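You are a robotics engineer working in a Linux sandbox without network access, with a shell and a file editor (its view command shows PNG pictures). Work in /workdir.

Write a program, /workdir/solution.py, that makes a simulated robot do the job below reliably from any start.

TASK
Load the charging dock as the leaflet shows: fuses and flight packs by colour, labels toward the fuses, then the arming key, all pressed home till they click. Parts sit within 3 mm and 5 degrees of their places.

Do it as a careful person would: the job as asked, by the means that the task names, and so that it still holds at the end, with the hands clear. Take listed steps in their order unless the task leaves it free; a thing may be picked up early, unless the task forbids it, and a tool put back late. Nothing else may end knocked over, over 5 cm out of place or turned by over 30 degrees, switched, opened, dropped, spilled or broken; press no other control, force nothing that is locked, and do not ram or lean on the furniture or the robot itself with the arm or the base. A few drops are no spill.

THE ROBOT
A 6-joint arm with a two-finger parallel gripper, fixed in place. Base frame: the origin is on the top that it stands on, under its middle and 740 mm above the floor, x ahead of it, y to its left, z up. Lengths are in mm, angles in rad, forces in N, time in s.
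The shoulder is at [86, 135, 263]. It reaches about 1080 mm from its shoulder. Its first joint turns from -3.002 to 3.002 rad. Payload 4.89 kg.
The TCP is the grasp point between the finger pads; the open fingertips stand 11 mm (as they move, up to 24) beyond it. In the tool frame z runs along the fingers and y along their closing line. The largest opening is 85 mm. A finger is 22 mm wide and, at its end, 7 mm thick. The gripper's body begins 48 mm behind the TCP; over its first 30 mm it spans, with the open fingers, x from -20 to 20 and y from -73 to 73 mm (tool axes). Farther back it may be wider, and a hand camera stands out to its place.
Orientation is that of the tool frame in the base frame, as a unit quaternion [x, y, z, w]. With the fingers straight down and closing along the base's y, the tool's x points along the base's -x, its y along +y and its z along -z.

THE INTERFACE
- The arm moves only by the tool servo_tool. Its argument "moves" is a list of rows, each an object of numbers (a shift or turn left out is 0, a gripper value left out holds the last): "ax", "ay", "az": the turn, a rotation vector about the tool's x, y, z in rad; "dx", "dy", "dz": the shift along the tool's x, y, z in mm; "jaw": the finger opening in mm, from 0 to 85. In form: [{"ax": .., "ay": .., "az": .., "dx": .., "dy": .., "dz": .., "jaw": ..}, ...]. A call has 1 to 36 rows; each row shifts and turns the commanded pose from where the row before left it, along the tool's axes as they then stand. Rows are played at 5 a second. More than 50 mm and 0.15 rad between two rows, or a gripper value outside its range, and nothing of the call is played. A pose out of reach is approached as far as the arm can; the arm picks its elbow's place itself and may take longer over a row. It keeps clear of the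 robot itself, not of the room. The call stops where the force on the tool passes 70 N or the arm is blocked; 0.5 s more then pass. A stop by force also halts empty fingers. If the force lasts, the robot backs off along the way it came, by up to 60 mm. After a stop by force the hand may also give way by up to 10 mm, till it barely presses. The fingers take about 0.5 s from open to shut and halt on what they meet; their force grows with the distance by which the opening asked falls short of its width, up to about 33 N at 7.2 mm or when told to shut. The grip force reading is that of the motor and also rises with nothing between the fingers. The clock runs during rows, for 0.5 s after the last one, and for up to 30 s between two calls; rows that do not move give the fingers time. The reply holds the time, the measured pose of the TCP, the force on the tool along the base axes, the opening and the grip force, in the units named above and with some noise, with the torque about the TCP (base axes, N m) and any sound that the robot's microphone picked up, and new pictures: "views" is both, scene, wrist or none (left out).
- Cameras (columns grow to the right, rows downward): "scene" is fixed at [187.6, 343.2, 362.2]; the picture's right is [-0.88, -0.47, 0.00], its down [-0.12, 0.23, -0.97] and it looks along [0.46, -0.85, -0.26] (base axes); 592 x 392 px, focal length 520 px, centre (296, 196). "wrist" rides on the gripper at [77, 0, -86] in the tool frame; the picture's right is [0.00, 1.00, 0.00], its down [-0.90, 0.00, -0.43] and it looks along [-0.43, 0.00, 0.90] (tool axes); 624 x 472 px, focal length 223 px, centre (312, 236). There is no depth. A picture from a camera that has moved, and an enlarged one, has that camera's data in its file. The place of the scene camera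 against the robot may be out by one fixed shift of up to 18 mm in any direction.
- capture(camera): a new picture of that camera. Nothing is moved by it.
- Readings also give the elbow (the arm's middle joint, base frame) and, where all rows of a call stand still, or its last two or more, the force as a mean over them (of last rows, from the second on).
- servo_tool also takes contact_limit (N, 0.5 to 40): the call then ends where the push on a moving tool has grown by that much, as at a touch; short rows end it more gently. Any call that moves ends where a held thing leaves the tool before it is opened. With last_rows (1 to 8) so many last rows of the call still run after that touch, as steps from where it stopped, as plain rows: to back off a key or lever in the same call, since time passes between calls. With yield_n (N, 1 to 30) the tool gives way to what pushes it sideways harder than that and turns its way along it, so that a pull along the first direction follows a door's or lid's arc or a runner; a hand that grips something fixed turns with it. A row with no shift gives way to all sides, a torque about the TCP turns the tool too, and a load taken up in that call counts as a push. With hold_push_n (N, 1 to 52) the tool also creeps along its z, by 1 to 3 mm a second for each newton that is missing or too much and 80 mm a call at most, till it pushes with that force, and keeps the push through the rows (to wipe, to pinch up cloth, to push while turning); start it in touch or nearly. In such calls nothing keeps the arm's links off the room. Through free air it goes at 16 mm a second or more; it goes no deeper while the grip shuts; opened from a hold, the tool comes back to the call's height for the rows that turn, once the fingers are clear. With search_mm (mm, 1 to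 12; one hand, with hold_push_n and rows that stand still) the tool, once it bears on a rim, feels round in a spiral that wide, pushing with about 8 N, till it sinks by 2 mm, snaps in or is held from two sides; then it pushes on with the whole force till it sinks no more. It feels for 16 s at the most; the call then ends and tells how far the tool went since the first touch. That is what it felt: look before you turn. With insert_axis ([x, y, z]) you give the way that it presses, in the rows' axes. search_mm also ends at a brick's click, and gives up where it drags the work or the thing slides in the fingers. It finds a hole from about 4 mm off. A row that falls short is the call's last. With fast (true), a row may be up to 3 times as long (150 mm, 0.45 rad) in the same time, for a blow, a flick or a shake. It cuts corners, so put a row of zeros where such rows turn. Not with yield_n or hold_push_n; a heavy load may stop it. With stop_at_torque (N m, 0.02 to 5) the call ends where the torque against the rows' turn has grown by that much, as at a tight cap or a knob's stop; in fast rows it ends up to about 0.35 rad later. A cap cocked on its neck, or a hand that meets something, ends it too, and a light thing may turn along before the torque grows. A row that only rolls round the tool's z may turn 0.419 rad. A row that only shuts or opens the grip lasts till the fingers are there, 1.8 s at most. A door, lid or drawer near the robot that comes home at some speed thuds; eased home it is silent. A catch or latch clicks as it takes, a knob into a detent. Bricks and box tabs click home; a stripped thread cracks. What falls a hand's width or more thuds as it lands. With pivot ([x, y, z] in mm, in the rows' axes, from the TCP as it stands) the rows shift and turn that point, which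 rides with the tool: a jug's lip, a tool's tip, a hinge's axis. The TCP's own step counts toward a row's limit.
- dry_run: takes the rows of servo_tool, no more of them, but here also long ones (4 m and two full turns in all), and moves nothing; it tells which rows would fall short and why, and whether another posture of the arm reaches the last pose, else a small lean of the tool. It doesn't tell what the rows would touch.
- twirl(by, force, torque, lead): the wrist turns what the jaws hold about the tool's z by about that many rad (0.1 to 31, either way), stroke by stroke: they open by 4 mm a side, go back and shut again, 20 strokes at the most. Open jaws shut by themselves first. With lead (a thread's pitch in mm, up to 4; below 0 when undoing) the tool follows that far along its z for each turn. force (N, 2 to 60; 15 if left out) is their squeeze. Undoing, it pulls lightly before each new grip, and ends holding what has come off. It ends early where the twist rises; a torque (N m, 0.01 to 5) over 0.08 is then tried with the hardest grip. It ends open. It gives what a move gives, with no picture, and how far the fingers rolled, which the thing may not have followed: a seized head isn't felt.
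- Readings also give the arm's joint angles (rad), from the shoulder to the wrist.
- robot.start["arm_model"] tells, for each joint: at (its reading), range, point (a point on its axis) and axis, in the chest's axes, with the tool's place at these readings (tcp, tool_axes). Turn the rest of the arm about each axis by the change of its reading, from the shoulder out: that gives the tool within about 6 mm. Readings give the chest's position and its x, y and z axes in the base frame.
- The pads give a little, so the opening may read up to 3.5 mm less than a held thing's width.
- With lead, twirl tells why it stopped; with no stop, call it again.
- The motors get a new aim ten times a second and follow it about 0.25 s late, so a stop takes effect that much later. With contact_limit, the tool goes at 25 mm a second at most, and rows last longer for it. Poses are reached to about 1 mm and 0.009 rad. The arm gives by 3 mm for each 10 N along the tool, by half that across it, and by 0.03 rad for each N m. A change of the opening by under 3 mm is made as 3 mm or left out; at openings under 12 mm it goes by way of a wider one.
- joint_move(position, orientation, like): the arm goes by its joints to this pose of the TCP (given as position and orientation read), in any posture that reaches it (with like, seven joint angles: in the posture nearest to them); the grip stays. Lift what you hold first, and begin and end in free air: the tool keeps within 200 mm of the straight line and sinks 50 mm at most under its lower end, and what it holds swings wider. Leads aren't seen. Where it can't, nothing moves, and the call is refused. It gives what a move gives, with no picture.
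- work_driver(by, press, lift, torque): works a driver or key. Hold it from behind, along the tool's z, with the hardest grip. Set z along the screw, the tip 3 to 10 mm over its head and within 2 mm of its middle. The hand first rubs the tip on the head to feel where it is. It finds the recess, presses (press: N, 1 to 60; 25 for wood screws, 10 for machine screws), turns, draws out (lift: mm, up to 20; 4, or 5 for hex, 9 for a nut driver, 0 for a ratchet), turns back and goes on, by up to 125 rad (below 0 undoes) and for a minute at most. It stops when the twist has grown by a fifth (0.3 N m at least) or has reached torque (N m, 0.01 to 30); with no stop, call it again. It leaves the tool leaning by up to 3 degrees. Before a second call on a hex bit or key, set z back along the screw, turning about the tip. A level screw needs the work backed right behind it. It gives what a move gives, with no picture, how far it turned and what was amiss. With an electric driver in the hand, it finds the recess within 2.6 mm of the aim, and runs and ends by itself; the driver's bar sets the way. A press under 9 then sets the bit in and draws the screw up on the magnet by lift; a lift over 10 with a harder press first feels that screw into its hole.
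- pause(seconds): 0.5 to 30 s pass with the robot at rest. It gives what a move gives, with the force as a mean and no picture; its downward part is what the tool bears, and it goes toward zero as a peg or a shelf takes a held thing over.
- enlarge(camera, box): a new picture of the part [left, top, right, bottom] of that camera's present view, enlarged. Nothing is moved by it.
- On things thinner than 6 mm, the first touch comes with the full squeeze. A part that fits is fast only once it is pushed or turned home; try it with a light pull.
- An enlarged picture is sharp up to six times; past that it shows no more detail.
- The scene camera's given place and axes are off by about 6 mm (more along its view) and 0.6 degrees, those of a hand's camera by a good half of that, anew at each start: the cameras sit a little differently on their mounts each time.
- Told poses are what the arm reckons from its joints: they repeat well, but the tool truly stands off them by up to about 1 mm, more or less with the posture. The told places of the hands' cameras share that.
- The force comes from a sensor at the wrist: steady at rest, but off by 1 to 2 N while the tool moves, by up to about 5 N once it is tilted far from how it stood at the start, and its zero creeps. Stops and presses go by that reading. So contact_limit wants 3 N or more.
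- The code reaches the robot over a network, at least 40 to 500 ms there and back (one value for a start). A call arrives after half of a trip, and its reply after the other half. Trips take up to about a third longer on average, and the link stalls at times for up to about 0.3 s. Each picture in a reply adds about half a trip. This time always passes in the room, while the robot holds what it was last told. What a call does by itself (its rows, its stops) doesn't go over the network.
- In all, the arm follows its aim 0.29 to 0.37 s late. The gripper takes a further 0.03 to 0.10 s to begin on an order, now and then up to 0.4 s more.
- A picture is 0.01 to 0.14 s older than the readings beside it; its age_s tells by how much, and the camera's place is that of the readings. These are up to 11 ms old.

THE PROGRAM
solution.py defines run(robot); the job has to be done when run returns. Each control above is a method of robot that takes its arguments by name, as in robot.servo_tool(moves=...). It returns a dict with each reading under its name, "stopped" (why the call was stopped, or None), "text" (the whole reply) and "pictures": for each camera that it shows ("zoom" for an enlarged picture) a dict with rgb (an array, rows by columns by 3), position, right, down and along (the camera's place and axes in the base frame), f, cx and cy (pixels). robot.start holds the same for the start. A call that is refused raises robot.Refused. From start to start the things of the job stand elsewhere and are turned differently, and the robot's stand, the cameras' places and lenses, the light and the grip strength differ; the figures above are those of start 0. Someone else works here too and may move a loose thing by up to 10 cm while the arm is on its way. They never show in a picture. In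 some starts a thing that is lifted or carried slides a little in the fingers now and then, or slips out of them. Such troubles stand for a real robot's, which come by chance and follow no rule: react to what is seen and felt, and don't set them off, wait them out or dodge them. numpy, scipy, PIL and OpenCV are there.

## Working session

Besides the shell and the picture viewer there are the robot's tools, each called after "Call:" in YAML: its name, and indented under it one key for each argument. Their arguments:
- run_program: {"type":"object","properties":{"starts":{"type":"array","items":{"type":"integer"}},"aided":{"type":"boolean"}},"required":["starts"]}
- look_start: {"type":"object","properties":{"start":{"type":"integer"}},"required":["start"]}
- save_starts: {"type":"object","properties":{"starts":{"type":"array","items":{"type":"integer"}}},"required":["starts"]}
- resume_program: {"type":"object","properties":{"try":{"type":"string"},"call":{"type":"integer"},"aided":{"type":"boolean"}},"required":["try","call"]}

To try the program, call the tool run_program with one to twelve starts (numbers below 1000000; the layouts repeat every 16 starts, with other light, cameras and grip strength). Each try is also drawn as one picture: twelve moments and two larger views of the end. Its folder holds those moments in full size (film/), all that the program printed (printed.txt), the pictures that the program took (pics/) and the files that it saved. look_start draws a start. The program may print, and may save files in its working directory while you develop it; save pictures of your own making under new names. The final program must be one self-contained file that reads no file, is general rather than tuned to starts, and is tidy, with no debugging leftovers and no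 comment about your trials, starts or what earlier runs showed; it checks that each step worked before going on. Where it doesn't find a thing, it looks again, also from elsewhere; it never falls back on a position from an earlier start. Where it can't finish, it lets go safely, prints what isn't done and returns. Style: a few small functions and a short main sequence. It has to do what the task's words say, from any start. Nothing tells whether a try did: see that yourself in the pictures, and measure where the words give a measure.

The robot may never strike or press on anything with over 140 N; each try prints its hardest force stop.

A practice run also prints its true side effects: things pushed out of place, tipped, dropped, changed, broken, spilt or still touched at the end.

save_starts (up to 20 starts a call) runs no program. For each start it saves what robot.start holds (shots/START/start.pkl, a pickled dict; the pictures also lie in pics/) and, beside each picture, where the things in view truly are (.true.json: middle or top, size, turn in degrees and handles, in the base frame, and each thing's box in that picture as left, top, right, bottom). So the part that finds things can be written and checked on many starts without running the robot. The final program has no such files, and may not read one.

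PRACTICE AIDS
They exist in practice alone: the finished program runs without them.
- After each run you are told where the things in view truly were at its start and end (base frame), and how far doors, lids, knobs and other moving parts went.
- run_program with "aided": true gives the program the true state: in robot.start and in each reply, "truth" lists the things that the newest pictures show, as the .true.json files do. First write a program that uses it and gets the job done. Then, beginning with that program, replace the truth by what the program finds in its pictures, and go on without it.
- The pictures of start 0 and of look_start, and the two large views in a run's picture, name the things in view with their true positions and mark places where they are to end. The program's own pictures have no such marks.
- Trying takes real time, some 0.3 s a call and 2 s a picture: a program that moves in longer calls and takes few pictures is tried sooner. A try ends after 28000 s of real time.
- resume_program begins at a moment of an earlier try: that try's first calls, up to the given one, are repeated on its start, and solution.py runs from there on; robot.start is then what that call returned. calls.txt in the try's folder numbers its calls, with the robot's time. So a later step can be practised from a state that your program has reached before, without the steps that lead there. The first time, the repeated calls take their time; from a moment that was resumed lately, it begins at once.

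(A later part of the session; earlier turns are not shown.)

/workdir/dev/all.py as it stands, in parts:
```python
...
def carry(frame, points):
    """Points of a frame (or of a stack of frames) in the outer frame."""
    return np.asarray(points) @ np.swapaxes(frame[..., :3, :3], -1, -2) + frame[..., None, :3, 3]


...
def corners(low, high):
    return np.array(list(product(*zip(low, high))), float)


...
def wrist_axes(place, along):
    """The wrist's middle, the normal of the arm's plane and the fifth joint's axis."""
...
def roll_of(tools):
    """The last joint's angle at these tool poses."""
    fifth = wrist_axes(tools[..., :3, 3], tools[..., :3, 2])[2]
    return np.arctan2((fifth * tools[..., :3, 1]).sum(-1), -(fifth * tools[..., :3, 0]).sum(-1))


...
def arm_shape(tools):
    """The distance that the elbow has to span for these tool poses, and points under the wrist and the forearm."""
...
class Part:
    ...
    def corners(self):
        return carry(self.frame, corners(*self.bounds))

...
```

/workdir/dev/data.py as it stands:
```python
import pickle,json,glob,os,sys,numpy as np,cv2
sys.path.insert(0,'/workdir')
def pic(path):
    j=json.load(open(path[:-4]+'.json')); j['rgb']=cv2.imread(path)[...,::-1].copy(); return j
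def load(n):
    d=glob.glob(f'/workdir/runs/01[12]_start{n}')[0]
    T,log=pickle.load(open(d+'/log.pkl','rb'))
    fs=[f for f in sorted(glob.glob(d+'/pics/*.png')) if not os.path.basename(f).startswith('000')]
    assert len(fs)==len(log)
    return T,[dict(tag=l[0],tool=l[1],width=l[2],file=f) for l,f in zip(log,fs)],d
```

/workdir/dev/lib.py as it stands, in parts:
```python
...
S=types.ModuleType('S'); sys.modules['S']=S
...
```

```bash
cd /workdir && cat src/b_vision.py
```

```text
# ---------------------------------------------------------------- pictures

def tint(rgb, colour):
    """How strongly each pixel has this colour: about 0.6 on a part, 0 on anything grey."""
    r, g, b = np.moveaxis(rgb, -1, 0)
    top = np.maximum(np.maximum(r, g), b) + 20
    if colour == "blue":
        return np.minimum(b - r, 2 * (b - g)) / top
    if colour == "red":
        return (r - g - abs(g - b)) / top
    if colour == "green":
        return 1.2 * np.minimum(g - r, 2 * (g - b)) / top
    warmth = (np.minimum(r, g) - b) / top
    if colour == "wood":
        return np.clip(warmth / np.where(top > 250, 0.08, 0.16), 0, 1)
    redness = np.maximum((r - g) / top, np.where(top > 250, 0.16, 0.03))
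    return np.maximum(1.55 * warmth - 2 * redness, 0)


class View:
    """A picture with its camera's pose, corrected by the error found for the camera's mount."""

    def __init__(self, picture, white, mount=np.zeros(6)):
        left, _, right = np.linalg.svd(np.column_stack([picture[k] for k in ("right", "down", "along")]))
        self.told = pose(left @ right, picture["position"])
        self.f, self.centre = picture["f"], np.array([picture["cx"], picture["cy"]]) - 0.5
        self.rgb = cv2.GaussianBlur(picture["rgb"].astype(np.float32), (0, 0), 0.6) / np.float32(white)
        self.tint = lru_cache(None)(partial(tint, self.rgb))
        self.correct(mount)

    def correct(self, mount):
        self.frame = self.told @ nudge(mount)
        self.place = self.frame[:3, 3]

    def blobs(self, colour, solid=0.0):
        """The middles and the areas of the spots of this colour that fill a share of their hulls."""
        mask, found = np.uint8(self.tint(colour) > 0.2), []
        for contour in cv2.findContours(mask, cv2.RETR_EXTERNAL, cv2.CHAIN_APPROX_NONE)[0]:
            if len(contour) >= 6:
                hull = cv2.fillConvexPoly(np.zeros_like(mask), cv2.convexHull(contour), 1) > 0
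                if mask[hull].mean() > solid:
                    found.append([*np.argwhere(hull).mean(0)[::-1], hull.sum()])
        found = np.reshape(found, (-1, 3))
        return found[:, :2], found[:, 2]

    def project(self, points):
        local = (points - self.place) @ self.frame[:3, :3]
        return self.centre + self.f * local[..., :2] / np.maximum(local[..., 2:], 1.0)

    def rays(self, pixels):
        """The rays through these pixels, each one unit deep."""
        flat = (pixels - self.centre) / self.f
        return np.concatenate([flat, np.ones_like(flat[..., :1])], -1) @ self.frame[:3, :3].T

    def on_level(self, pixels, height):
        rays = self.rays(pixels)
        return self.place + rays * (height - self.place[2]) / np.minimum(rays[..., 2:], -1e-3)

    def pixel_size(self, point):
        return (point - self.place) @ self.frame[:3, 2] / self.f

    def sample(self, image, points, outside=0.0):
        """A one-channel image's values at these points."""
        pixels = self.project(points)
        return ndimage.map_coordinates(image, [pixels[..., 1], pixels[..., 0]], float, order=1, cval=outside)


def white_of(picture):
    """The camera's colour cast, from the greyish pixels of a picture."""
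    rgb = picture["rgb"].reshape(-1, 3).astype(float)
    top = rgb.max(1)
    greys = rgb[(top - rgb.min(1) < 0.22 * top) & (top > 60) & (top < 245)]
    return np.median(greys / greys.mean(1, keepdims=True), 0) if len(greys) else np.ones(3)


# ---------------------------------------------------------------- finding the dock

def level_pose(x, y, z, heading):
    return pose(turn(UP, heading), np.stack([x, y, z], -1))


def dock_in(view, height=DOCK_HEIGHT, slack=170):
    """The dock's frame and its channels' colours, if the picture shows its whole row of patches."""
    ends = view.on_level(view.blobs("green")[0], view.place[2] - 1) - view.place
    others = np.vstack([view.blobs(colour)[0] for colour in COLOURS])
    others = view.on_level(others, view.place[2] - 1) - view.place
    guesses = []
    for step in PATCHES[6, :2] - PATCHES[:6, :2]:
        span = (ends[:, None] - others).reshape(-1, 3)
        scale = np.linalg.norm(step) / (np.linalg.norm(span, axis=1, keepdims=True) + 1e-9)
        end = view.place + np.repeat(ends, len(others), axis=0) * scale
        heading = np.arctan2(span[:, 1], span[:, 0]) - np.arctan2(step[1], step[0])
        frames = level_pose(*end.T, heading) @ pose(place=[*-PATCHES[6, :2], 0])
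        guesses.append(frames[abs(end[:, 2] - height) < slack])
    guesses = np.concatenate(guesses)
    if not len(guesses):
        return None
    spots = PATCHES[:, None, :2] + PATCHES[:, None, 2:] * lattice((-0.65, -0.65), (0.65, 0.65), 0.65)
    spots = carry(guesses, np.pad(spots.reshape(-1, 2), ((0, 0), (0, 1)))).reshape(-1, 7, 9, 3)
    tints = np.stack([view.sample(view.tint(c), spots).mean(-1) for c in COLOURS + ("green",)], -1)
    fit = np.column_stack([tints[:, :6, :3].max(-1), tints[:, 6, 3]])
    best = (fit.mean(1) + fit.min(1)).argmax()
    if fit[best].min() < 0.12 or fit[best].mean() < 0.25:
        return None
    return guesses[best], [COLOURS[i] for i in tints[best, :6, :3].argmax(-1)]


def patch_edges(view, dock, slack=14):
    """Pixels on the patches' edges, with the points and normals in the dock's frame that they match."""
    chroma = view.rgb.max(-1) - view.rgb.min(-1)
    points, normals = [], []
    for patch, side, share in product(PATCHES, (X, -X, Y, -Y), (-0.6, -0.2, 0.2, 0.6)):
        points.append([*patch[:2] + patch[2:] * (side + share * np.cross(UP, side))[:2], 0])
        normals.append(side)
    points, normals = np.array(points), np.array(normals)

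    def across(spots):
        return view.sample(chroma, carry(dock, spots), np.nan)

    shifts = lattice((-slack, -slack, 0), (slack, slack, 0), 1)[:, None]
    contrast = np.nan_to_num(across(shifts + points - 1.5 * normals) - across(shifts + points + 1.5 * normals))
    middle = points + shifts[np.clip(contrast, -40, 40).sum(1).argmax()]
    profile = across(middle[:, None] + normals[:, None] * np.linspace(-3, 3, 25)[:, None])
    inner, outer = profile[:, :5].max(1), profile[:, -3:].mean(1)
    with np.errstate(invalid="ignore", divide="ignore"):
        level = (profile - outer[:, None]) / (inner - outer)[:, None]
        last = 24 - (level[:, ::-1] > 0.5).argmax(1).clip(1, 24)
        before, after = np.take_along_axis(level, np.column_stack([last, last + 1]), 1).T
        offset = (last + (before - 0.5) / (before - after)) / 4 - 3
        good = (inner > 35) & (outer < 0.3 * inner) & (abs(offset) < 2)
    return view.project(carry(dock, (middle + normals * offset[:, None])[good])), points[good], normals[good]


def fit_dock(views, edges, dock, mount=None):
    """The dock's frame that best explains the edges, and each picture's typical miss in mm.

    Given a first guess for the error of the camera's mount, it fits that as well."""
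    def misses(values):
        frame = level_pose(*values[:4])
        for view in views if mount is not None else ():
            view.correct(values[4:])
        return [((view.on_level(pixels, values[2]) - carry(frame, points)) * (normals @ frame[:3, :3].T)).sum(1)
                for view, (pixels, points, normals) in zip(views, edges)]

    def cost(values):
        prior = 0.1 * (values[4:] / [4, 4, 4, 0.6, 0.6, 0.6]) if mount is not None else []
        return np.concatenate([*misses(values), prior])

    first = [*dock[:3, 3], np.arctan2(dock[1, 0], dock[0, 0]), *(() if mount is None else mount)]
    values = least_squares(cost, first, loss="soft_l1", f_scale=0.2, x_scale="jac").x
    return level_pose(*values[:4]), values[4:], [np.median(abs(m)) if len(m) > 20 else np.inf for m in misses(values)]


# ---------------------------------------------------------------- finding the parts

SIGNS = corners(-np.ones(3), np.ones(3))
RESTS = np.stack([np.eye(3), turn(X, np.pi / 2), turn(Y, np.pi / 2)])


@dataclass(eq=False)
class Part:
    kind: str
    colour: str
    frame: np.ndarray
    planes: np.ndarray = field(default_factory=lambda: np.zeros((0, 6)))

    @property
    def half(self):
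        """Half the size of the coloured body."""
        if self.kind == "pack":
            return np.array([PACK_THICKNESS[self.colour] / 2, 15.0, 25.0])
        return np.array([9.45, 2.5, 6.15] if self.kind == "fuse" else [5.0, 10.4, 13.9])

    @property
    def bounds(self):
        """The corners of the whole part: with a fuse's blades, a pack's cap or the key's ring."""
        below, above = {"fuse": (7, 0), "pack": (0, 8), "key": (0, 14)}[self.kind]
        return -self.half - below * UP, self.half + above * UP

    @property
    def place(self):
        return self.frame[:3, 3]

    @property
    def corners(self):
        return carry(self.frame, corners(*self.bounds))

    @property
    def span(self):
        """The width of a window that shows the whole part, even if it lies a little off."""
        return 2.7 * np.linalg.norm(self.half) + 12


def sightings(views, colour, table):
    """Places near the table where spots of a colour line up, with their sizes, best first."""
    spots = [(i, view.place, view.rays(middle), np.sqrt(area) / view.f)
             for i, view in enumerate(views) for middle, area in zip(*view.blobs(colour, 0.7))]
    spots = [spot for spot in spots if unit(spot[2])[2] < -0.4]
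    if not spots:
        return
    owner, origin, ray, angle = map(np.array, zip(*spots))
    depth = (table + np.arange(2, 71, 3) - origin[:, 2:]) / ray[:, 2:]
    size = angle * depth[:, 4] / np.sqrt(np.linalg.norm(ray, axis=1))
    places = (origin[:, None] + depth[..., None] * ray[:, None]).reshape(-1, 3)
    along = places @ unit(ray).T - (origin * unit(ray)).sum(1)
    miss = cdist(places, origin, "sqeuclidean") - along ** 2
    votes = np.maximum(1 - miss / (2 + 0.35 * np.minimum(size, 40)) ** 2, 0)
    while True:
        per_view = np.stack([votes[:, owner == i].max(1, initial=0) for i in range(len(views))], 1)
        best = per_view.sum(1).argmax()
        if per_view[best].sum() < 1.7:
            return
        used = votes[best] > 0
        yield places[best], np.percentile(size[used], 75)
        votes[:, used] = 0


def outline(view, part):
    """Planes through the camera that touch the part's coloured spot, as rows of (normal, camera)."""
    reach, step = part.span / 2, 0.25
    ray = part.place - view.place
    side = unit(np.cross(ray, view.frame[:3, 1]))
    axes = np.stack([side, np.cross(unit(ray), side)])
    ticks = np.arange(-reach, reach, step)
    window = np.stack(np.meshgrid(ticks, ticks), -1)
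    image = view.sample(view.tint(part.colour), part.place + window @ axes)
    core = np.linalg.norm(window, axis=-1) < 0.55 * np.linalg.norm(part.half)
    if (image[core] > 0.2).sum() * step ** 2 < 12:
        return np.zeros((0, 6))
    labels = ndimage.label(image > 0.15)[0]
    spot = window[np.isin(labels, labels[core & (labels > 0)])]
    outwards = turn(UP, np.arange(24) * np.pi / 12)[:, :2, 0]
    extent = (spot @ outwards.T).max(0) + step / 3
    normals = unit(outwards @ axes - extent[:, None] * ray / (ray @ ray))
    return np.hstack([normals, np.tile(view.place, (24, 1))])


def overhang(part, frames, planes):
    """How far the part's coloured body, at each of these poses, reaches beyond each plane.

    A face that is seen at a flat angle may lose its colour, so it hardly counts."""
    normals = planes[:, :3] @ frames[..., :3, :3]
    cameras = (planes[:, 3:] - frames[..., None, :3, 3]) @ frames[..., :3, :3]
    reach = normals @ (SIGNS * (part.half - EDGE_RADIUS)).T + EDGE_RADIUS - (normals * cameras).sum(-1)[..., None]
    facing = (cameras[..., None, :] * SIGNS - part.half) / np.linalg.norm(cameras, axis=-1)[..., None, None]
    if part.kind == "pack":
        facing[..., SIGNS[:, 2] > 0, 2] = -1
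        facing[..., 1] *= 0.7
    facing = facing.max(-1)
    whole = np.where(facing > 0, reach, -30).max(-1)
    sure = np.where(facing > (0.3 if part.kind == "pack" else 0.55), reach, -30).max(-1)
    return 0.6 * np.clip(0, sure, whole) + 0.4 * np.minimum(whole, 1.0)


def misfit(errors):
    return np.minimum(abs(errors), 2.0).mean(-1)


def refine(part, planes, free):
    """The part's pose that fits the planes best, with these of its six freedoms, and the misfit in mm."""
    def moved(values):
        change = nudge(np.eye(6)[:, free] @ values)
        return pose(change[:3, :3] @ part.frame[:3, :3], part.place + change[:3, 3])

    values = least_squares(lambda v: overhang(part, moved(v), planes), np.zeros(len(free)),
                           loss="cauchy", f_scale=0.3, ftol=1e-4).x
    return moved(values), misfit(overhang(part, moved(values), planes))


def fit_part(part, views):
    """Set the part's pose from its outlines in the pictures; gives the misfit in mm."""
    planes = part.planes = np.vstack([outline(view, part) for view in views])
    if len(planes) < 48:
        return np.inf
    frames = pose((turn(UP, np.arange(24) * np.pi / 12)[:, None] @ RESTS).reshape(-1, 3, 3), part.place)
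    for _ in range(6):
        errors = overhang(part, frames, planes)
        weighted = planes[:, :3].T / (1 + abs(errors))[:, None]
        frames[:, :3, 3] -= np.linalg.solve(weighted @ planes[:, :3], weighted @ errors[..., None])[..., 0]
    scores = misfit(overhang(part, frames, planes)).reshape(24, 3)
    level, tilted = [], []
    for rest in range(3):
        trial = Part(part.kind, part.colour, frames[3 * scores[:, rest].argmin() + rest])
        level.append(refine(trial, planes, [0, 1, 2, 5]))
        tilted.append(refine(trial, planes, range(6)))
    level, tilted = (min(fits, key=lambda fit: fit[1]) for fits in (level, tilted))
    part.frame, score = tilted if tilted[1] < 0.75 * level[1] - 0.04 else level
    return score


def marks(part, view):
    """How well a picture shows the blades, the ring, or the cap and label where the part's pose has them."""
    def colours(low, high):
        points = carry(part.frame, lattice(low, high, 1.5))
        return np.array([view.sample(view.rgb[..., i], points).mean() for i in range(3)])

    if part.kind == "key":
        return tint(colours((0, -2, 24), (0, 2, 26)), "red")
    if part.kind == "fuse":
        edges = [((x, 0, -12), (x, 0, -8), X) for x in (-7.25, -2.25, 2.25, 7.25)]
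        edges += [((x - 1.5, 0, -13), (x + 1.5, 0, -13), UP) for x in (-4.75, 4.75)]
        steps = []
        for start, end, across in edges:
            profile = np.array([colours(start + d * across, end + d * across) for d in np.linspace(-1.2, 1.2, 9)])
            steps.append(abs(profile[2:] - profile[:-2]).max() / (profile.max() + 20))
        return 10 * np.mean(sorted(steps)[:3])
    facing = max(-unit(view.place - part.place) @ part.frame[:3, 1] - 0.2, 0)
    label = facing * (0.17 - tint(colours((-3, -15, -10), (3, -15, 10)), part.colour))
    return 10 * label - colours((-4, -8, 29), (4, 8, 31)).max() / 100


def orient(part, views, ground):
    """Of the four poses that give the same outline, choose the one that its marks and its footing show."""
    def score(frame):
        trial = Part(part.kind, part.colour, frame)
        gap = abs(trial.corners[:, 2].min() - ground) * (abs(frame[2, 2]) > 0.8)
        return np.mean([marks(trial, view) for view in views]) - max(gap - 3, 0)

    part.frame = max((part.frame @ pose(turn(axis, np.pi)) for axis in (0 * X, X, Y, UP)), key=score)


def board_in(views, middle, table):
    """The frame of the wooden fuse board's top, or None."""
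    ticks = np.arange(-420, 420, 3.0)
    flat = np.stack(np.meshgrid(ticks, ticks), -1)
    cells = np.dstack([flat + middle[:2], np.full(flat.shape[:2], table + BOARD_HEIGHT)])
    woods = [np.where(np.arange(len(view.rgb))[:, None] < view.centre[1] + 20, view.tint("wood"), np.nan)
             for view in views]
    layers = np.array([view.sample(wood, cells, np.nan) for view, wood in zip(views, woods)])
    mosaic = np.nansum(layers, 0) / np.maximum(np.isfinite(layers).sum(0), 1)
    window = lattice((-111, -111), (111, 111), 3).reshape(75, 75, 2)[..., ::-1]
    found = []
    for heading in np.arange(0, np.pi, 0.06):
        beyond = (abs(window @ turn(UP, heading)[:2, :2]) - BOARD_HALF).max(-1)
        inside, around = beyond < 0, (beyond > 2) & (beyond < 12)
        match = cv2.filter2D(mosaic, -1, inside / inside.sum() - 3 * around / around.sum())
        match[np.linalg.norm(flat, axis=-1) > 380] = 0
        found.append((match.max(), *cells.reshape(-1, 3)[match.argmax(), :2], heading))
    score, *first = max(found)
    log('board score', round(score, 2))  #DBG
    if score < 0.25:
        return None
    normals = np.repeat([X, -X, Y, -Y], 25, axis=0)
    rim = (normals + np.cross(UP, normals) * np.tile(np.linspace(-0.9, 0.9, 25), 4)[:, None]) * [*BOARD_HALF, 0]

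    def contrast(values, width):
        frame = level_pose(*values[:2], table + BOARD_HEIGHT, values[2] / 60)
        points, outwards = carry(frame, rim), normals @ frame[:3, :3].T
        return sum(np.nansum((((points - view.place) * outwards).sum(1) > 0) *
                             (view.sample(wood, points - width * outwards, np.nan) -
                              view.sample(wood, points + width * outwards, np.nan)))
                   for view, wood in zip(views, woods))

    values = np.array(first) * [1, 1, 60]
    for width in (3.0, 1.0):
        values = minimize(lambda v: -contrast(v, width), values, method="Nelder-Mead",
                          options={"initial_simplex": values + 2 * np.eye(4, 3), "xatol": 0.05, "fatol": 1}).x
    return level_pose(*values[:2], table + BOARD_HEIGHT, values[2] / 60)
```

```bash
cd /workdir && cat src/e_survey.py; cat dev/lib.py dev/ed.py dev/build.py; ls runs | tail -20; nproc
```

```text
# ---------------------------------------------------------------- looking over the bench

def look(arm, bench, targets, side, distance, part=None, like=None):
    """Go and take a picture of the targets from about this side; an enlarged one if it is of a part."""
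    relief, airspace = bench.relief(without=part), bench.airspace()
    tool = viewpoint(relief, airspace, targets, side, distance, arm.tool if like is None else like)
    travel(arm, tool, airspace, None if arm.load else 85)
    return arm.picture(part.place, part.span + 50) if part else arm.picture()


def lookouts(arm):
    """Poses high over the table, first where the scene camera sees red things and then to both sides."""
    picture = arm.robot.start["pictures"]["scene"]
    scene = View(picture, white_of(picture))
    reds = scene.on_level(np.argwhere(scene.tint("red") > 0.4)[:, ::-1], 0)
    reds = reds[np.linalg.norm(reds - SHOULDER, axis=1) < 1400]
    hint = np.median(reds, 0) if len(reds) else arm.tool[:3, 3]
    radius = np.clip(np.linalg.norm((hint - SHOULDER)[:2]) - 60, 400, 800)
    for swing, roll in product((0, 0.35, -0.35, 0.7, -0.7), (0.0, 1.5, -1.5)):
        place = SHOULDER * [1, 1, 0] + radius * turn(UP, swing) @ outward(hint)
        yield tool_pose(place + (SKY + 50) * UP, -UP, roll)


def find_bench(arm):
    for tool in lookouts(arm):
        travel(arm, tool, Relief.level(SKY), 85)
        view = arm.picture()
        found = dock_in(view)
        board = found and board_in([view], found[0][:3, 3], found[0][2, 3] - DOCK_HEIGHT)
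        if board is not None:
            return Bench(*found, board)
    raise Trouble("the dock is nowhere to be seen")


def row_ends(dock):
    return carry(dock, [[-135, -7, 0], [135, -7, 0]])


def calibrate(arm, bench):
    """Find the dock and the error of the camera's mount together, from pictures at many angles."""
    for _ in range(3):
        views, edges = [], []
        for roll, swing, slant in ((-2, 0, 0), (-1, 1.1, 0.6), (0, 0, 0.6), (1, -1.1, 0.6), (2, 0, 0.1)):
            side = turn(UP, swing) @ (np.sin(slant) * bench.front + np.cos(slant) * UP)
            like = tool_pose(bench.dock[:3, 3] + 150 * side, -side, float(roll))
            view = look(arm, bench, row_ends(bench.dock), side, 240, like=like)
            found = dock_in(view, bench.table + DOCK_HEIGHT, 30)
            if found:
                bench.dock = found[0]
                views.append(view)
                edges.append(patch_edges(view, bench.dock, 4))
        if len(views) >= 4:
            dock, mount, misses = fit_dock(views, edges, bench.dock, arm.mount)
            log("calibrated", dock[:3, 3], mount, np.array(misses) * 10)  #DBG
            if max(misses) < 0.6:
                arm.mount, bench.dock, bench.table = mount, dock, dock[2, 3] - DOCK_HEIGHT
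                return
    raise Trouble("the dock could not be measured")


def dock_seen(bench, view):
    """The dock's frame by the patches' edges that are in plain sight, if it stands near where it is taken to."""
    pixels, points, normals = patch_edges(view, bench.dock, 3)
    starts = raised(pose(place=carry(bench.dock, points)), 3)[:, None, :3, 3]
    sight = starts + np.arange(0, 70, 2)[:, None] * unit(view.place - starts)
    plain = bench.relief().depth(sight, 3) < 0
    if plain.sum() < 24:
        log("   few edges", len(plain), plain.sum())  #DBG
        return None
    fitted, _, (miss,) = fit_dock([view], [(pixels[plain], points[plain], normals[plain])], bench.dock)
    log("   dock", len(plain), plain.sum(), miss, (np.linalg.inv(bench.dock) @ fitted)[:3, 3], 100 * angle_between(fitted, bench.dock), "view", (view.place - bench.dock[:3, 3]) @ bench.dock[:3, :3])  #DBG
    return fitted if miss < 0.4 and abs(fitted[2, 3] - bench.table - DOCK_HEIGHT) < 3 else None


def find_dock(arm, bench):
    """Look for the dock again, for it may have been moved."""
    for lean in (0.15, 0.4, -0.1, 0.6):
        view = look(arm, bench, row_ends(bench.dock), unit(UP - lean * bench.dock[:3, 1]), 300)
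        found = dock_in(view, bench.table + DOCK_HEIGHT, 20)
        if found and found[1] == [slot.colour for slot in bench.slots[:6]]:
            bench.dock = found[0]
            fitted = dock_seen(bench, view)
            if fitted is not None:
                bench.dock = fitted
                return
    raise Trouble("the dock is not to be seen")


def best_fit(part, views):
    """The part fitted to the pictures as the kind of thing that they show best, and its misfit."""
    fits = []
    for kind in ("key",) if part.colour == "green" else ("fuse", "pack"):
        trial = replace(part, kind=kind)
        fits.append((fit_part(trial, views) if fit_part(trial, views) < np.inf else np.inf, trial))
    return min(fits, key=lambda fit: fit[0])[::-1]


def inspect(arm, bench, part):
    """Replace a roughly known part by what close pictures from all round show there. Gives that, or None."""
    home = np.arctan2(*-outward(part.place)[1::-1])
    try:
        views = [look(arm, bench, part.place[None], slanted(home + swing, 0.66), 230, part) for swing in (-1.9, 0, 1.9)]
    finally:
        bench.loose.remove(part)
    found, score = best_fit(part, views)
    ground = bench.ground_under(found.place)
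    if score < 0.55:
        orient(found, views, ground)
    if score > 0.55 or not -4 < found.corners[:, 2].min() - ground < 11:
        log("   no part", part.colour, part.kind, part.place, found.kind, found.place, score)  #DBG
        return None
    bench.loose = [other for other in bench.loose if not same_thing(found, other)] + [found]
    bench.stands = np.vstack([bench.stands, found.place])
    log("   part", found.colour, found.kind, found.place - bench.table * UP, "moved", found.place - part.place, score, found.frame[2, :3], "yaw", np.degrees(np.arctan2(found.frame[1, 0], found.frame[0, 0])))  #DBG
    return found


def same_thing(part, spot):
    """Whether a roughly known part is only a spot of colour on this one."""
    local = carry(np.linalg.inv(part.frame), spot.place)[0]
    return spot.colour == part.colour and (abs(local) < part.half + (8 if spot.kind == "pack" else 1)).all()


def belongs_to_dock(bench, colour, place):
    """Whether a spot of colour is one of the dock's patches or a seated part."""
    x, y, z = (place - bench.dock[:3, 3]) @ bench.dock[:3, :3]
    slots = [slot for slot in bench.slots if slot.colour == colour and abs(x - PATCHES[slot.channel, 0]) < 20]
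    return bool(slots) and -45 < y < 50 or z < -6 and bench.ground_under(place) == bench.dock[2, 3]


def still_there(part, views):
    outlines = [planes for planes in (outline(view, part) for view in views) if len(planes)]
    return sum(misfit(overhang(part, part.frame, planes)) < 0.9 for planes in outlines) >= 2


def spot_parts(bench, views):
    """Rough guesses at the parts that the pictures show and that are not yet known."""
    rough = []
    for colour in COLOURS + ("green",):
        for place, size in sightings(views, colour, bench.table):
            kind = "key" if colour == "green" else "pack" if size > 18 else "fuse"
            ground, offset = bench.ground_under(place), place - bench.middle
            if size < 8 or place[2] - ground > (36 if kind == "pack" else 21) or belongs_to_dock(bench, colour, place):
                continue
            part = Part(kind, colour, pose(place=[*place[:2], ground + 22 if kind == "pack" else place[2]]))
            known = any(same_thing(other, part) for other in bench.loose)
            if not known and offset @ bench.front > -150 and np.linalg.norm(offset) < 520:
                rough.append(part)
    return rough


def missing(bench):
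    """The open slots for which no loose part is known."""
    stock = Counter((part.kind, part.colour) for part in bench.loose)
    return Counter((slot.kind, slot.colour) for slot in bench.slots if not slot.filled) - stock


def survey(arm, bench):
    """Find the board and the loose parts, and look again from other sides while some are missing."""
    for lean, shift in ((0, 0), (0.4, 40), (-0.3, -40)):
        views = []
        for way, step in product((1, -1), range(5)):
            along = way * (130 * step - 290) + shift
            side = unit(UP + 0.3 * way * np.cross(bench.front, UP) + lean * bench.front)
            with suppress(Trouble):
                views.append(look(arm, bench, np.array([bench.spot(along, -90), bench.spot(along, 340)]), side, 290))
        board = board_in(views, bench.middle, bench.table)
        bench.board = bench.board if board is None else board
        known = bench.loose = [part for part in bench.loose if still_there(part, views)]
        rough = spot_parts(bench, views)
        bench.loose = known + rough
        log("survey", len(views), len(known), len(rough), arm.reply["clock"])  #DBG
        while rough := [part for part in rough if part in bench.loose]:
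            with suppress(Trouble):
                inspect(arm, bench, min(rough, key=lambda part: np.linalg.norm(part.place - arm.tool[:3, 3])))
        if not missing(bench):
            return
        log("missing", missing(bench))  #DBG
import glob,types,sys,numpy as np
sys.path.insert(0,'/workdir/dev')
from data import *
S=types.ModuleType('S'); sys.modules['S']=S
exec(compile(''.join(open(f).read() for f in sorted(glob.glob('/workdir/src/[a-z]_*.py'))),'/workdir/dev/all.py','exec'),S.__dict__)
open('/workdir/dev/all.py','w').write(''.join(open(f).read() for f in sorted(glob.glob('/workdir/src/[a-z]_*.py'))))
np.set_printoptions(precision=2,suppress=True,linewidth=220)
import re
def sub(f,a,b,n=1):
    s=open(f).read(); assert s.count(a)>=1,(f,a); open(f,'w').write(s.replace(a,b,n))
def subfn(f,name,new):
    s=open(f).read(); m=re.search(r'^def '+name+r'\(.*?(?=^\S|\Z)',s,re.S|re.M); assert m,name
    last=m.end()==len(s)
    open(f,'w').write(s[:m.start()]+(new.strip('\n')+('\n' if last else '\n\n\n') if new else '')+s[m.end():])
A,B,C,D,E,F=['/workdir/src/'+n+'.py' for n in 'a_geometry b_vision c_arm d_plan e_survey f_actions'.split()]
import glob,sys
s=''.join(open(f).read() for f in sorted(glob.glob('/workdir/src/[a-z]_*.py')))
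if 'final' in sys.argv: s=''.join(l for l in s.splitlines(True) if '#DBG' not in l)
else: s=s.replace("LOG = sys.stdout;","LOG = open('log.txt', 'w');")
open('/workdir/solution.py','w').write(s); compile(s,'s','exec'); print(len(s.splitlines()),'lines')
011_start22
011_start23
012_start24
012_start25
012_start26
012_start27
012_start28
012_start29
012_start30
012_start31
013_start34
013_start35
013_start36
013_start45
014_start34
015_start34
015_start35
015_start36
015_start45
016_start34
2
```

```bash
cd /workdir && cat > dev/t20.py <<'E'
from lib import *
import pickle,re,collections
R=pickle.load(open('/workdir/runs/016_start34/reach.pkl','rb'))
print(len(R)); 
c=collections.Counter(re.sub(r'[-\d.]+','#',r[2])[:260] for r in R)
for k,v in c.most_common(12): print(v,k)
for r in R[:40]:
    if 'short' in r[2]: print(r[1], r[2][:500]); break
E
cd dev && python3 t20.py; cat ../solution.py | tail -40
```

```text
700
689 every row is in reach
4 would fall short: row # (row #: the arm would meet the robot's body; short by # mm and # rad; no clear posture reaches the last pose from here; it does with the tool turned by [#, #, #] rad about the base axes)
4 would fall short: row #, #, #, # (row #: the arm would meet the robot's body; short by # mm and # rad; another posture of the arm reaches the last pose)
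2 would fall short: row #, # (row #: the arm would meet the robot's body; short by # mm and # rad; no clear posture reaches the last pose from here; it does with the tool turned by [#, #, #] rad about the base axes)
1 would fall short: row #, #, #, #, # (row #: the arm would meet the robot's body; short by # mm and # rad; another posture of the arm reaches the last pose)
    sides = dome((0.25, 0.45, 0.65, 0.85), 18)
    along = np.repeat(-dome((0.25, 0.5, 0.75), 12), 21, axis=0)
    for side in [side, *sides[np.argsort(-sides @ side)]]:
        if relief.depth(middle + np.arange(12, distance, 3)[:, None] * side) > max(relief.depth(middle[None]), 0):
            continue
        place = middle + distance * side
        axes = tool_pose(place + 86 * along, along, np.resize(np.linspace(-2.6, 2.6, 21), len(along)))[:, :3, :3]
        axes = np.concatenate([[like[:3, :3]], axes])
        x, y, z = np.moveaxis((targets - place) @ (axes @ CAMERA[:3, :3]), -1, 0)
        axes = axes[((abs(x) < 1.05 * z) & (y > -0.75 * z) & (y < 0.03 * z)).all(1)]
        tools = pose(axes, place - axes @ CAMERA[:3, 3])
        tools = tools[airspace.lift_needed(tools, 85, 12) < -9]
        if len(tools):
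            return tools[(abs(roll_of(tools) - roll_of(like)) + angle_between(tools, like) + tools[:, 2, 2]).argmin()]
    raise Trouble("there is no place to look from")

def run(robot):
    import pickle, re
    arm = Arm(robot)
    rng = np.random.default_rng(0)
    out = []
    while len(out) < 700:
        heading, lean = rng.uniform(0, 2 * np.pi), np.radians(rng.uniform(35, 66))
        place = np.array([rng.uniform(400, 900), rng.uniform(-200, 100), rng.uniform(20, 160)])
        along = -slanted(np.array(heading), lean)
        if len(out) % 3:
            y = rng.choice([-1, 1]) * unit(np.cross(UP, along))
            goal = pose(np.column_stack([np.cross(y, along), y, along]), place)
        else:
            goal = tool_pose(place, along, rng.uniform(-2.9, 2.9))
        if not in_reach(goal):
            continue
        path = sweep(arm.tool, goal)
        at, rows = arm.tool, []
        for step in path[np.unique(np.linspace(0, len(path) - 1, 9).round().astype(int))[1:]]:
            spin = Rotation.from_matrix(at[:3, :3].T @ step[:3, :3]).as_rotvec()
            rows.append(dict(zip(("dx", "dy", "dz", "ax", "ay", "az"), np.concatenate([(step - at)[:3, 3] @ at[:3, :3], spin]).tolist())))
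            at = step
        out.append((goal, len(rows), robot.dry_run(moves=rows)["text"]))
    pickle.dump(out, open("reach.pkl", "wb"))
```

```bash
cd /workdir && cat > dev/t20.py <<'E'
from lib import *
import pickle,re,collections
R=pickle.load(open('/workdir/runs/016_start34/reach.pkl','rb'))
out=[]
for g,n,t in R:
    w,nn,f=S.wrist_axes(g[:3,3],g[:3,2])
    bad='short' in t
    cam=S.carry(g,[[80,0,-90]])[0]
    second=w-100*f; first=second-134*nn
    d=min(np.linalg.norm(cam-(first+s*(second-first))) for s in np.linspace(0,1,11))
    out.append((bad,g[:3,2]@nn,S.roll_of(g),g[2,2],float(S.arm_shape(g)[0]),d,f[2],g[2,3], n, t[:60]))
for o in sorted(out,key=lambda o:o[1]):
    if o[0] or o[1]<-0.86: print(int(o[0]),np.array(o[1:8]),o[8],o[9] if o[0] else '')
E
cd dev && python3 t20.py; grep -h -B1 -A3 "travel gap" ../runs/015_start*/log.txt | cut -c1-200 | head -40
```

```text
1 [ -0.91  -1.83  -0.42 597.73 126.    -0.09 156.7 ] 8 would fall short: row 7, 8 (row 7: the arm would meet the ro
0 [ -0.9    1.85  -0.43 293.44 183.2   -0.25  22.5 ] 8 
1 [ -0.89   1.6   -0.41 449.23 173.44  -0.39 134.58] 8 would fall short: row 7, 8 (row 7: the arm would meet the ro
0 [ -0.89  -1.34  -0.45 337.45  89.72  -0.2  147.19] 8 
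0 [ -0.88  -0.29  -0.47 296.82  57.05  -0.03  41.04] 8 
1 [ -0.88   0.98  -0.41 543.9  142.18   0.51 132.02] 8 would fall short: row 8 (row 8: the arm would meet the robot
1 [ -0.88   1.48  -0.44 451.99 170.16   0.38  84.35] 8 would fall short: row 8 (row 8: the arm would meet the robot
0 [ -0.88   1.73  -0.47 355.48 181.43  -0.14  38.38] 8 
0 [ -0.87   2.18  -0.41 628.56 196.08  -0.52 126.88] 8 
0 [ -0.87  -0.88  -0.45 628.36  60.28  -0.36 152.2 ] 8 
1 [ -0.85  -1.98  -0.49 435.31 137.1    0.35  81.62] 8 would fall short: row 8 (row 8: the arm would meet the robot
1 [ -0.84   1.2   -0.52 713.44 161.77   0.31  20.36] 8 would fall short: row 8 (row 8: the arm would meet the robot
1 [ -0.82   0.89  -0.48 226.03 147.26   0.55  66.86] 8 would fall short: row 5, 6, 7, 8 (row 5: the arm would meet 
1 [ -0.73  -2.1   -0.63 229.03 151.91   0.39  49.56] 8 would fall short: row 5, 6, 7, 8 (row 5: the arm would meet 
1 [ -0.71  -2.62  -0.45 278.7  186.93   0.77  33.54] 8 would fall short: row 4, 5, 6, 7, 8 (row 4: the arm would me
1 [ -0.62   1.21  -0.42 276.04 180.34   0.85  52.43] 8 would fall short: row 5, 6, 7, 8 (row 5: the arm would meet 
1 [ -0.56   0.47  -0.56 251.71 148.94   0.74  65.94] 8 would fall short: row 5, 6, 7, 8 (row 5: the arm would meet 
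call 387 the yellow fuse of channel 3 <- fuse [ 575.3 -116.1    2.3] home 5.91 18.9 [60. 30.]
   travel gap 9.0 None [ 609.6 -100.1   99.6] [610.2 -98.5  98.1] 447.7 -1.66
   travel gap 8.22 None [610.1 -99.4  99.3] [610.2 -98.5  98.1] 447.7 -1.66
   travel gap 8.22 None [610.1 -99.4  99.3] [610.2 -98.5  98.1] 447.7 -1.66
TROUBLE the arm did not get to its place (None)
   dock 112 112 0.09 [0.1 0.1 0. ] 0.1 view [ -3.3 -50.3 300.5]
board score 0.73
--
call 427 the yellow fuse of channel 3 <- fuse [ 575.3 -116.1    2.3] home 5.91 18.9 [60. 30.]
   travel gap 8.82 None [614.1 -99.   99.9] [610.2 -98.5  98.1] 447.7 -1.66
   travel gap 8.47 None [613.8 -98.4  99.8] [610.2 -98.5  98.1] 447.7 -1.66
   travel gap 8.43 None [613.8 -98.5  99.7] [610.2 -98.5  98.1] 447.7 -1.66
TROUBLE the arm did not get to its place (None)
   dock 112 112 0.09 [ 0.1 -0.   0.2] 0.01 view [ -1.5 -52.7 301.9]
board score 0.72
--
call 466 the yellow fuse of channel 3 <- fuse [ 575.3 -116.1    2.3] home 5.91 18.9 [60. 30.]
   travel gap 71.13 None [ 607.7 -100.1   99.5] [540.2 -98.7  98.1] 377.7 -1.67
   travel gap 71.3 None [ 607.7 -100.1   99.5] [540.2 -98.7  98.1] 377.7 -1.67
   travel gap 71.3 None [ 607.7 -100.1   99.5] [540.2 -98.7  98.1] 377.7 -1.67
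TROUBLE the arm did not get to its place (None)
   dock 112 112 0.08 [0.1 0.1 0.3] 0.06 view [ -0.8 -50.5 301.3]
board score 0.73
--
call 501 the yellow fuse of channel 3 <- fuse [ 575.3 -116.1    2.3] home 5.91 18.9 [60. 30.]
   travel gap 59.18 None [595.  -98.7  98.7] [540.2 -98.7  98.1] 377.7 -1.67
   travel gap 59.28 None [595.1 -98.7  98.7] [540.2 -98.7  98.1] 377.7 -1.67
   travel gap 59.28 None [595.1 -98.7  98.7] [540.2 -98.7  98.1] 377.7 -1.67
TROUBLE the arm did not get to its place (None)
   travel gap 59.0 None [595.4 -98.8  99.7] [595.1 -98.7 158.7] 430.7 -1.64
   travel gap 58.9 None [595.4 -98.8  99.8] [595.1 -98.7 158.7] 430.7 -1.64
   travel gap 58.9 None [595.4 -98.8  99.8] [595.1 -98.7 158.7] 430.7 -1.64
--
call 450 the red fuse of channel 4 <- fuse [710.9 -60.8   1.9] home 5.4 18.9 [60. 30.]
   travel gap 16.33 None [742.8 -39.9  98.2] [740.  -34.5  97.2] 544.2 -1.99
   travel gap 16.37 None [742.8 -39.9  98.2] [740.  -34.5  97.2] 544.2 -1.99
   travel gap 16.33 None [742.8 -39.9  98.2] [740.  -34.5  97.2] 544.2 -1.99
TROUBLE the arm did not get to its place (None)
   dock 112 112 0.07 [ 0.2  0.  -0. ] 0.08 view [  2.4 -52.8 290.1]
board score 0.81
```

```bash
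cd /workdir && cat > dev/t21.py <<'E'
from lib import *
import pickle,gzip,cv2
D=pickle.load(gzip.open('/workdir/runs/015_start35/dump.pkl.gz'))
print(len(D))
tiles=[]
for d in D:
    im=np.ascontiguousarray(d['rgb'])
    part=S.Part(d['kind'],d['colour'],d['tool']@d['load'])
    cam=d['camera']
    def proj(p):
        l=(p-cam[:3,3])@cam[:3,:3]; return d['centre']+d['f']*l[:,:2]/l[:,2:]
    P=proj(S.carry(part.frame,S.corners(-part.half,part.half)))
    for i in range(8):
        for j in range(i):
            if bin(i^j).count('1')==1: cv2.line(im,tuple(np.int32(P[i]*4)),tuple(np.int32(P[j]*4)),(255,255,255),1,cv2.LINE_AA,2)
    tiles.append(cv2.resize(im,(234,177),interpolation=cv2.INTER_AREA))
while len(tiles)%6: tiles.append(0*tiles[0])
M=np.vstack([np.hstack(tiles[i:i+6]) for i in range(0,len(tiles),6)])
cv2.imwrite('/tmp/m.png',M[...,::-1]); print(M.shape, D[0]['rgb'].shape)
E
cd dev && python3 t21.py; grep -h "in hand" ../runs/015_start35/log.txt | cut -c1-120 | head -50
```

```text
43
(1416, 1404, 3) (472, 624, 3)
   in hand 1.18 0.26 [ 8.5 -0.  -8.9] 1.41 truth [ 1.4 -0.1 -0.2] -0.0 -0.22
   in hand 1.11 0.3 [ 3.1  0.5 -1.4] 1.31 truth [ 1.6 -0.   0.1] -0.17 1.01
   in hand 0.86 0.15 [ 1.6  0.8 -0.4] 0.12 truth [ 0.2 -0.  -0.2] -6.02 -0.21
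   in hand 0.49 0.26 [ 2.3  0.1 -4.1] -12.93 truth [-0.2  0.3 -1.4] -0.0 -0.19
   in hand 0.32 0.15 [ 1.9  0.1 -2.4] -1.86 truth [ 1.2  0.4 -0.9] -0.19 0.08
   in hand 1.86 0.17 [ 15.6   0.  -18.7] -9.41 truth [ 0.4 -0.1 -1.1] 0.0 0.24
   in hand 1.04 0.49 [ 11.3  -0.2 -13.5] -21.25 truth [ 1.2 -0.1 -0.6] 0.67 0.14
   in hand 1.0 0.42 [ 7.7  0.2 -9.9] 7.42 truth [ 0.3 -0.2 -1.2] -0.0 0.02
   in hand 0.61 0.33 [ 4.8  0.6 -6.2] 7.52 truth [ 0.1 -0.4 -1.3] 0.0 -0.2
   in hand 1.86 0.2 [ 16.9  -0.2 -19.6] -7.14 truth [ 0.7 -0.4 -1.1] 0.0 -0.12
   in hand 1.0 0.3 [ 11.6   0.5 -13.3] -22.74 truth [ 0.7  0.4 -0.7] -0.24 0.07
   in hand 0.16 0.13 [-1.9  0.   2.3] 6.59 truth [-0.1 -0.8 -1.1] 3.79 -0.78
   in hand 0.24 0.14 [-1.9 -0.2  2.6] 3.75 truth [ 0.3 -0.2 -1.3] 2.72 -1.27
   in hand 0.94 0.22 [ 2.   0.5 -6.5] 8.71 truth [-0.2 -0.4 -1. ] -1.9 -0.5
   in hand 0.31 0.05 [ 1.3  0.6 -1.8] 1.94 truth [ 0.   0.2 -0.6] -1.84 0.11
   in hand 1.83 0.21 [ 15.3   0.3 -18.2] -4.4 truth [ 0.6  0.4 -0.8] 0.0 -0.7
   in hand 0.9 0.22 [ 12.8   0.1 -15.2] -37.27 truth [ 0.2 -0.5 -0.5] -0.14 0.14
   in hand 0.37 0.2 [ 3.7 -0.2 -5. ] 3.86 truth [ 0.3  0.4 -1. ] 0.0 -0.16
   in hand 0.36 0.28 [ 3.3 -0.3 -5. ] 0.54 truth [-0.4  0.4 -0.1] 0.06 -0.35
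   in hand 1.75 0.24 [ 14.1  -0.2 -17.5] -7.91 truth [ 0.8 -0.3 -0.9] -0.0 -0.4
   in hand 0.61 0.24 [ 4.7  0.  -4.6] -18.58 truth [ 1.2 -0.1 -0.5] -0.39 0.61
   in hand 0.56 0.16 [-0.7  0.3  2.1] -4.49 truth [ 0.7  0.7 -1.1] 0.0 0.07
   in hand 0.44 0.2 [0.2 0.  0.8] 5.92 truth [ 1.2 -0.6 -0.9] 0.19 0.06
   in hand 1.07 0.2 [  9.1   0.1 -10.9] 0.55 truth [ 0.7 -0.1 -1. ] -0.0 0.25
   in hand 0.44 0.07 [0.5 0.4 0.5] -3.96 truth [ 0.8 -0.2 -0.9] -0.07 -0.0
   in hand 0.36 0.13 [-1.6  0.1  2.3] 2.68 truth [ 0.2 -0.5 -0.1] -0.13 -0.4
   in hand 0.43 0.12 [-2.3  0.5  3.8] 3.68 truth [-0.6 -0.1 -0.2] -0.1 0.33
   in hand 0.32 0.1 [-1.3  0.3  2.3] 2.89 truth [-0.1  0.2  0.1] 0.0 0.26
   in hand 0.46 0.24 [-1.   0.3  1.6] 2.24 truth [0.2 0.  0.1] -0.19 0.05
   in hand 0.27 0.17 [-1.3  0.1  1.5] 0.67 truth [-0.1 -0.5 -0. ] -0.0 0.19
   in hand 0.44 0.13 [-1.6  0.2  1.4] 0.32 truth [ 0.1 -0.3 -0.6] -0.14 0.51
   in hand 0.46 0.19 [-2.1  0.4  4.9] 4.07 truth [ 0.8 -0.1  0.1] -0.18 0.32
   in hand 0.36 0.12 [-2.2  0.5  4.3] 3.09 truth [0.6 0.2 0.8] 0.72 0.13
   in hand 0.47 0.15 [ 1.5  0.3 -4. ] -0.96 truth [-0.2  0.9  0. ] -0.25 0.25
   in hand 0.57 0.16 [ 1.9 -0.3 -5.6] -1.45 truth [ 0.4 -0.1  0. ] 0.94 0.84
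   in hand 0.24 0.04 [-2.6  0.   5.8] -0.75 truth [0.1 0.3 0. ] -0.04 0.63
   in hand 0.3 0.05 [-0.9  0.1  3.3] -0.33 truth [ 0.1  0.2 -0.4] -0.04 -0.15
   in hand 0.31 0.06 [-5.6 -0.3  9.6] -0.48 truth [0.3 0.2 0.7] -0.02 0.21
   in hand 0.32 0.04 [-4.4 -0.4  8.8] -0.42 truth [-0.6  0.1  0.4] -0.08 -0.3
   in hand 0.17 0.08 [ 0.2  0.3 -0.3] -1.89 truth [ 0.1 -0.4 -0.8] 0.5 0.35
   in hand 0.17 0.14 [-0.7  0.1  0.8] 1.67 truth [-0.  -0.3 -0.8] -0.34 -0.03
   in hand 0.17 0.07 [ 0.9  0.3 -2. ] 6.62 truth [ 0.4 -0.  -0.9] -0.03 -0.33
   in hand 0.38 0.21 [-0.1  0.4  0.2] -0.49 truth [-0.3  0.9 -0.1] -0.15 0.07
```

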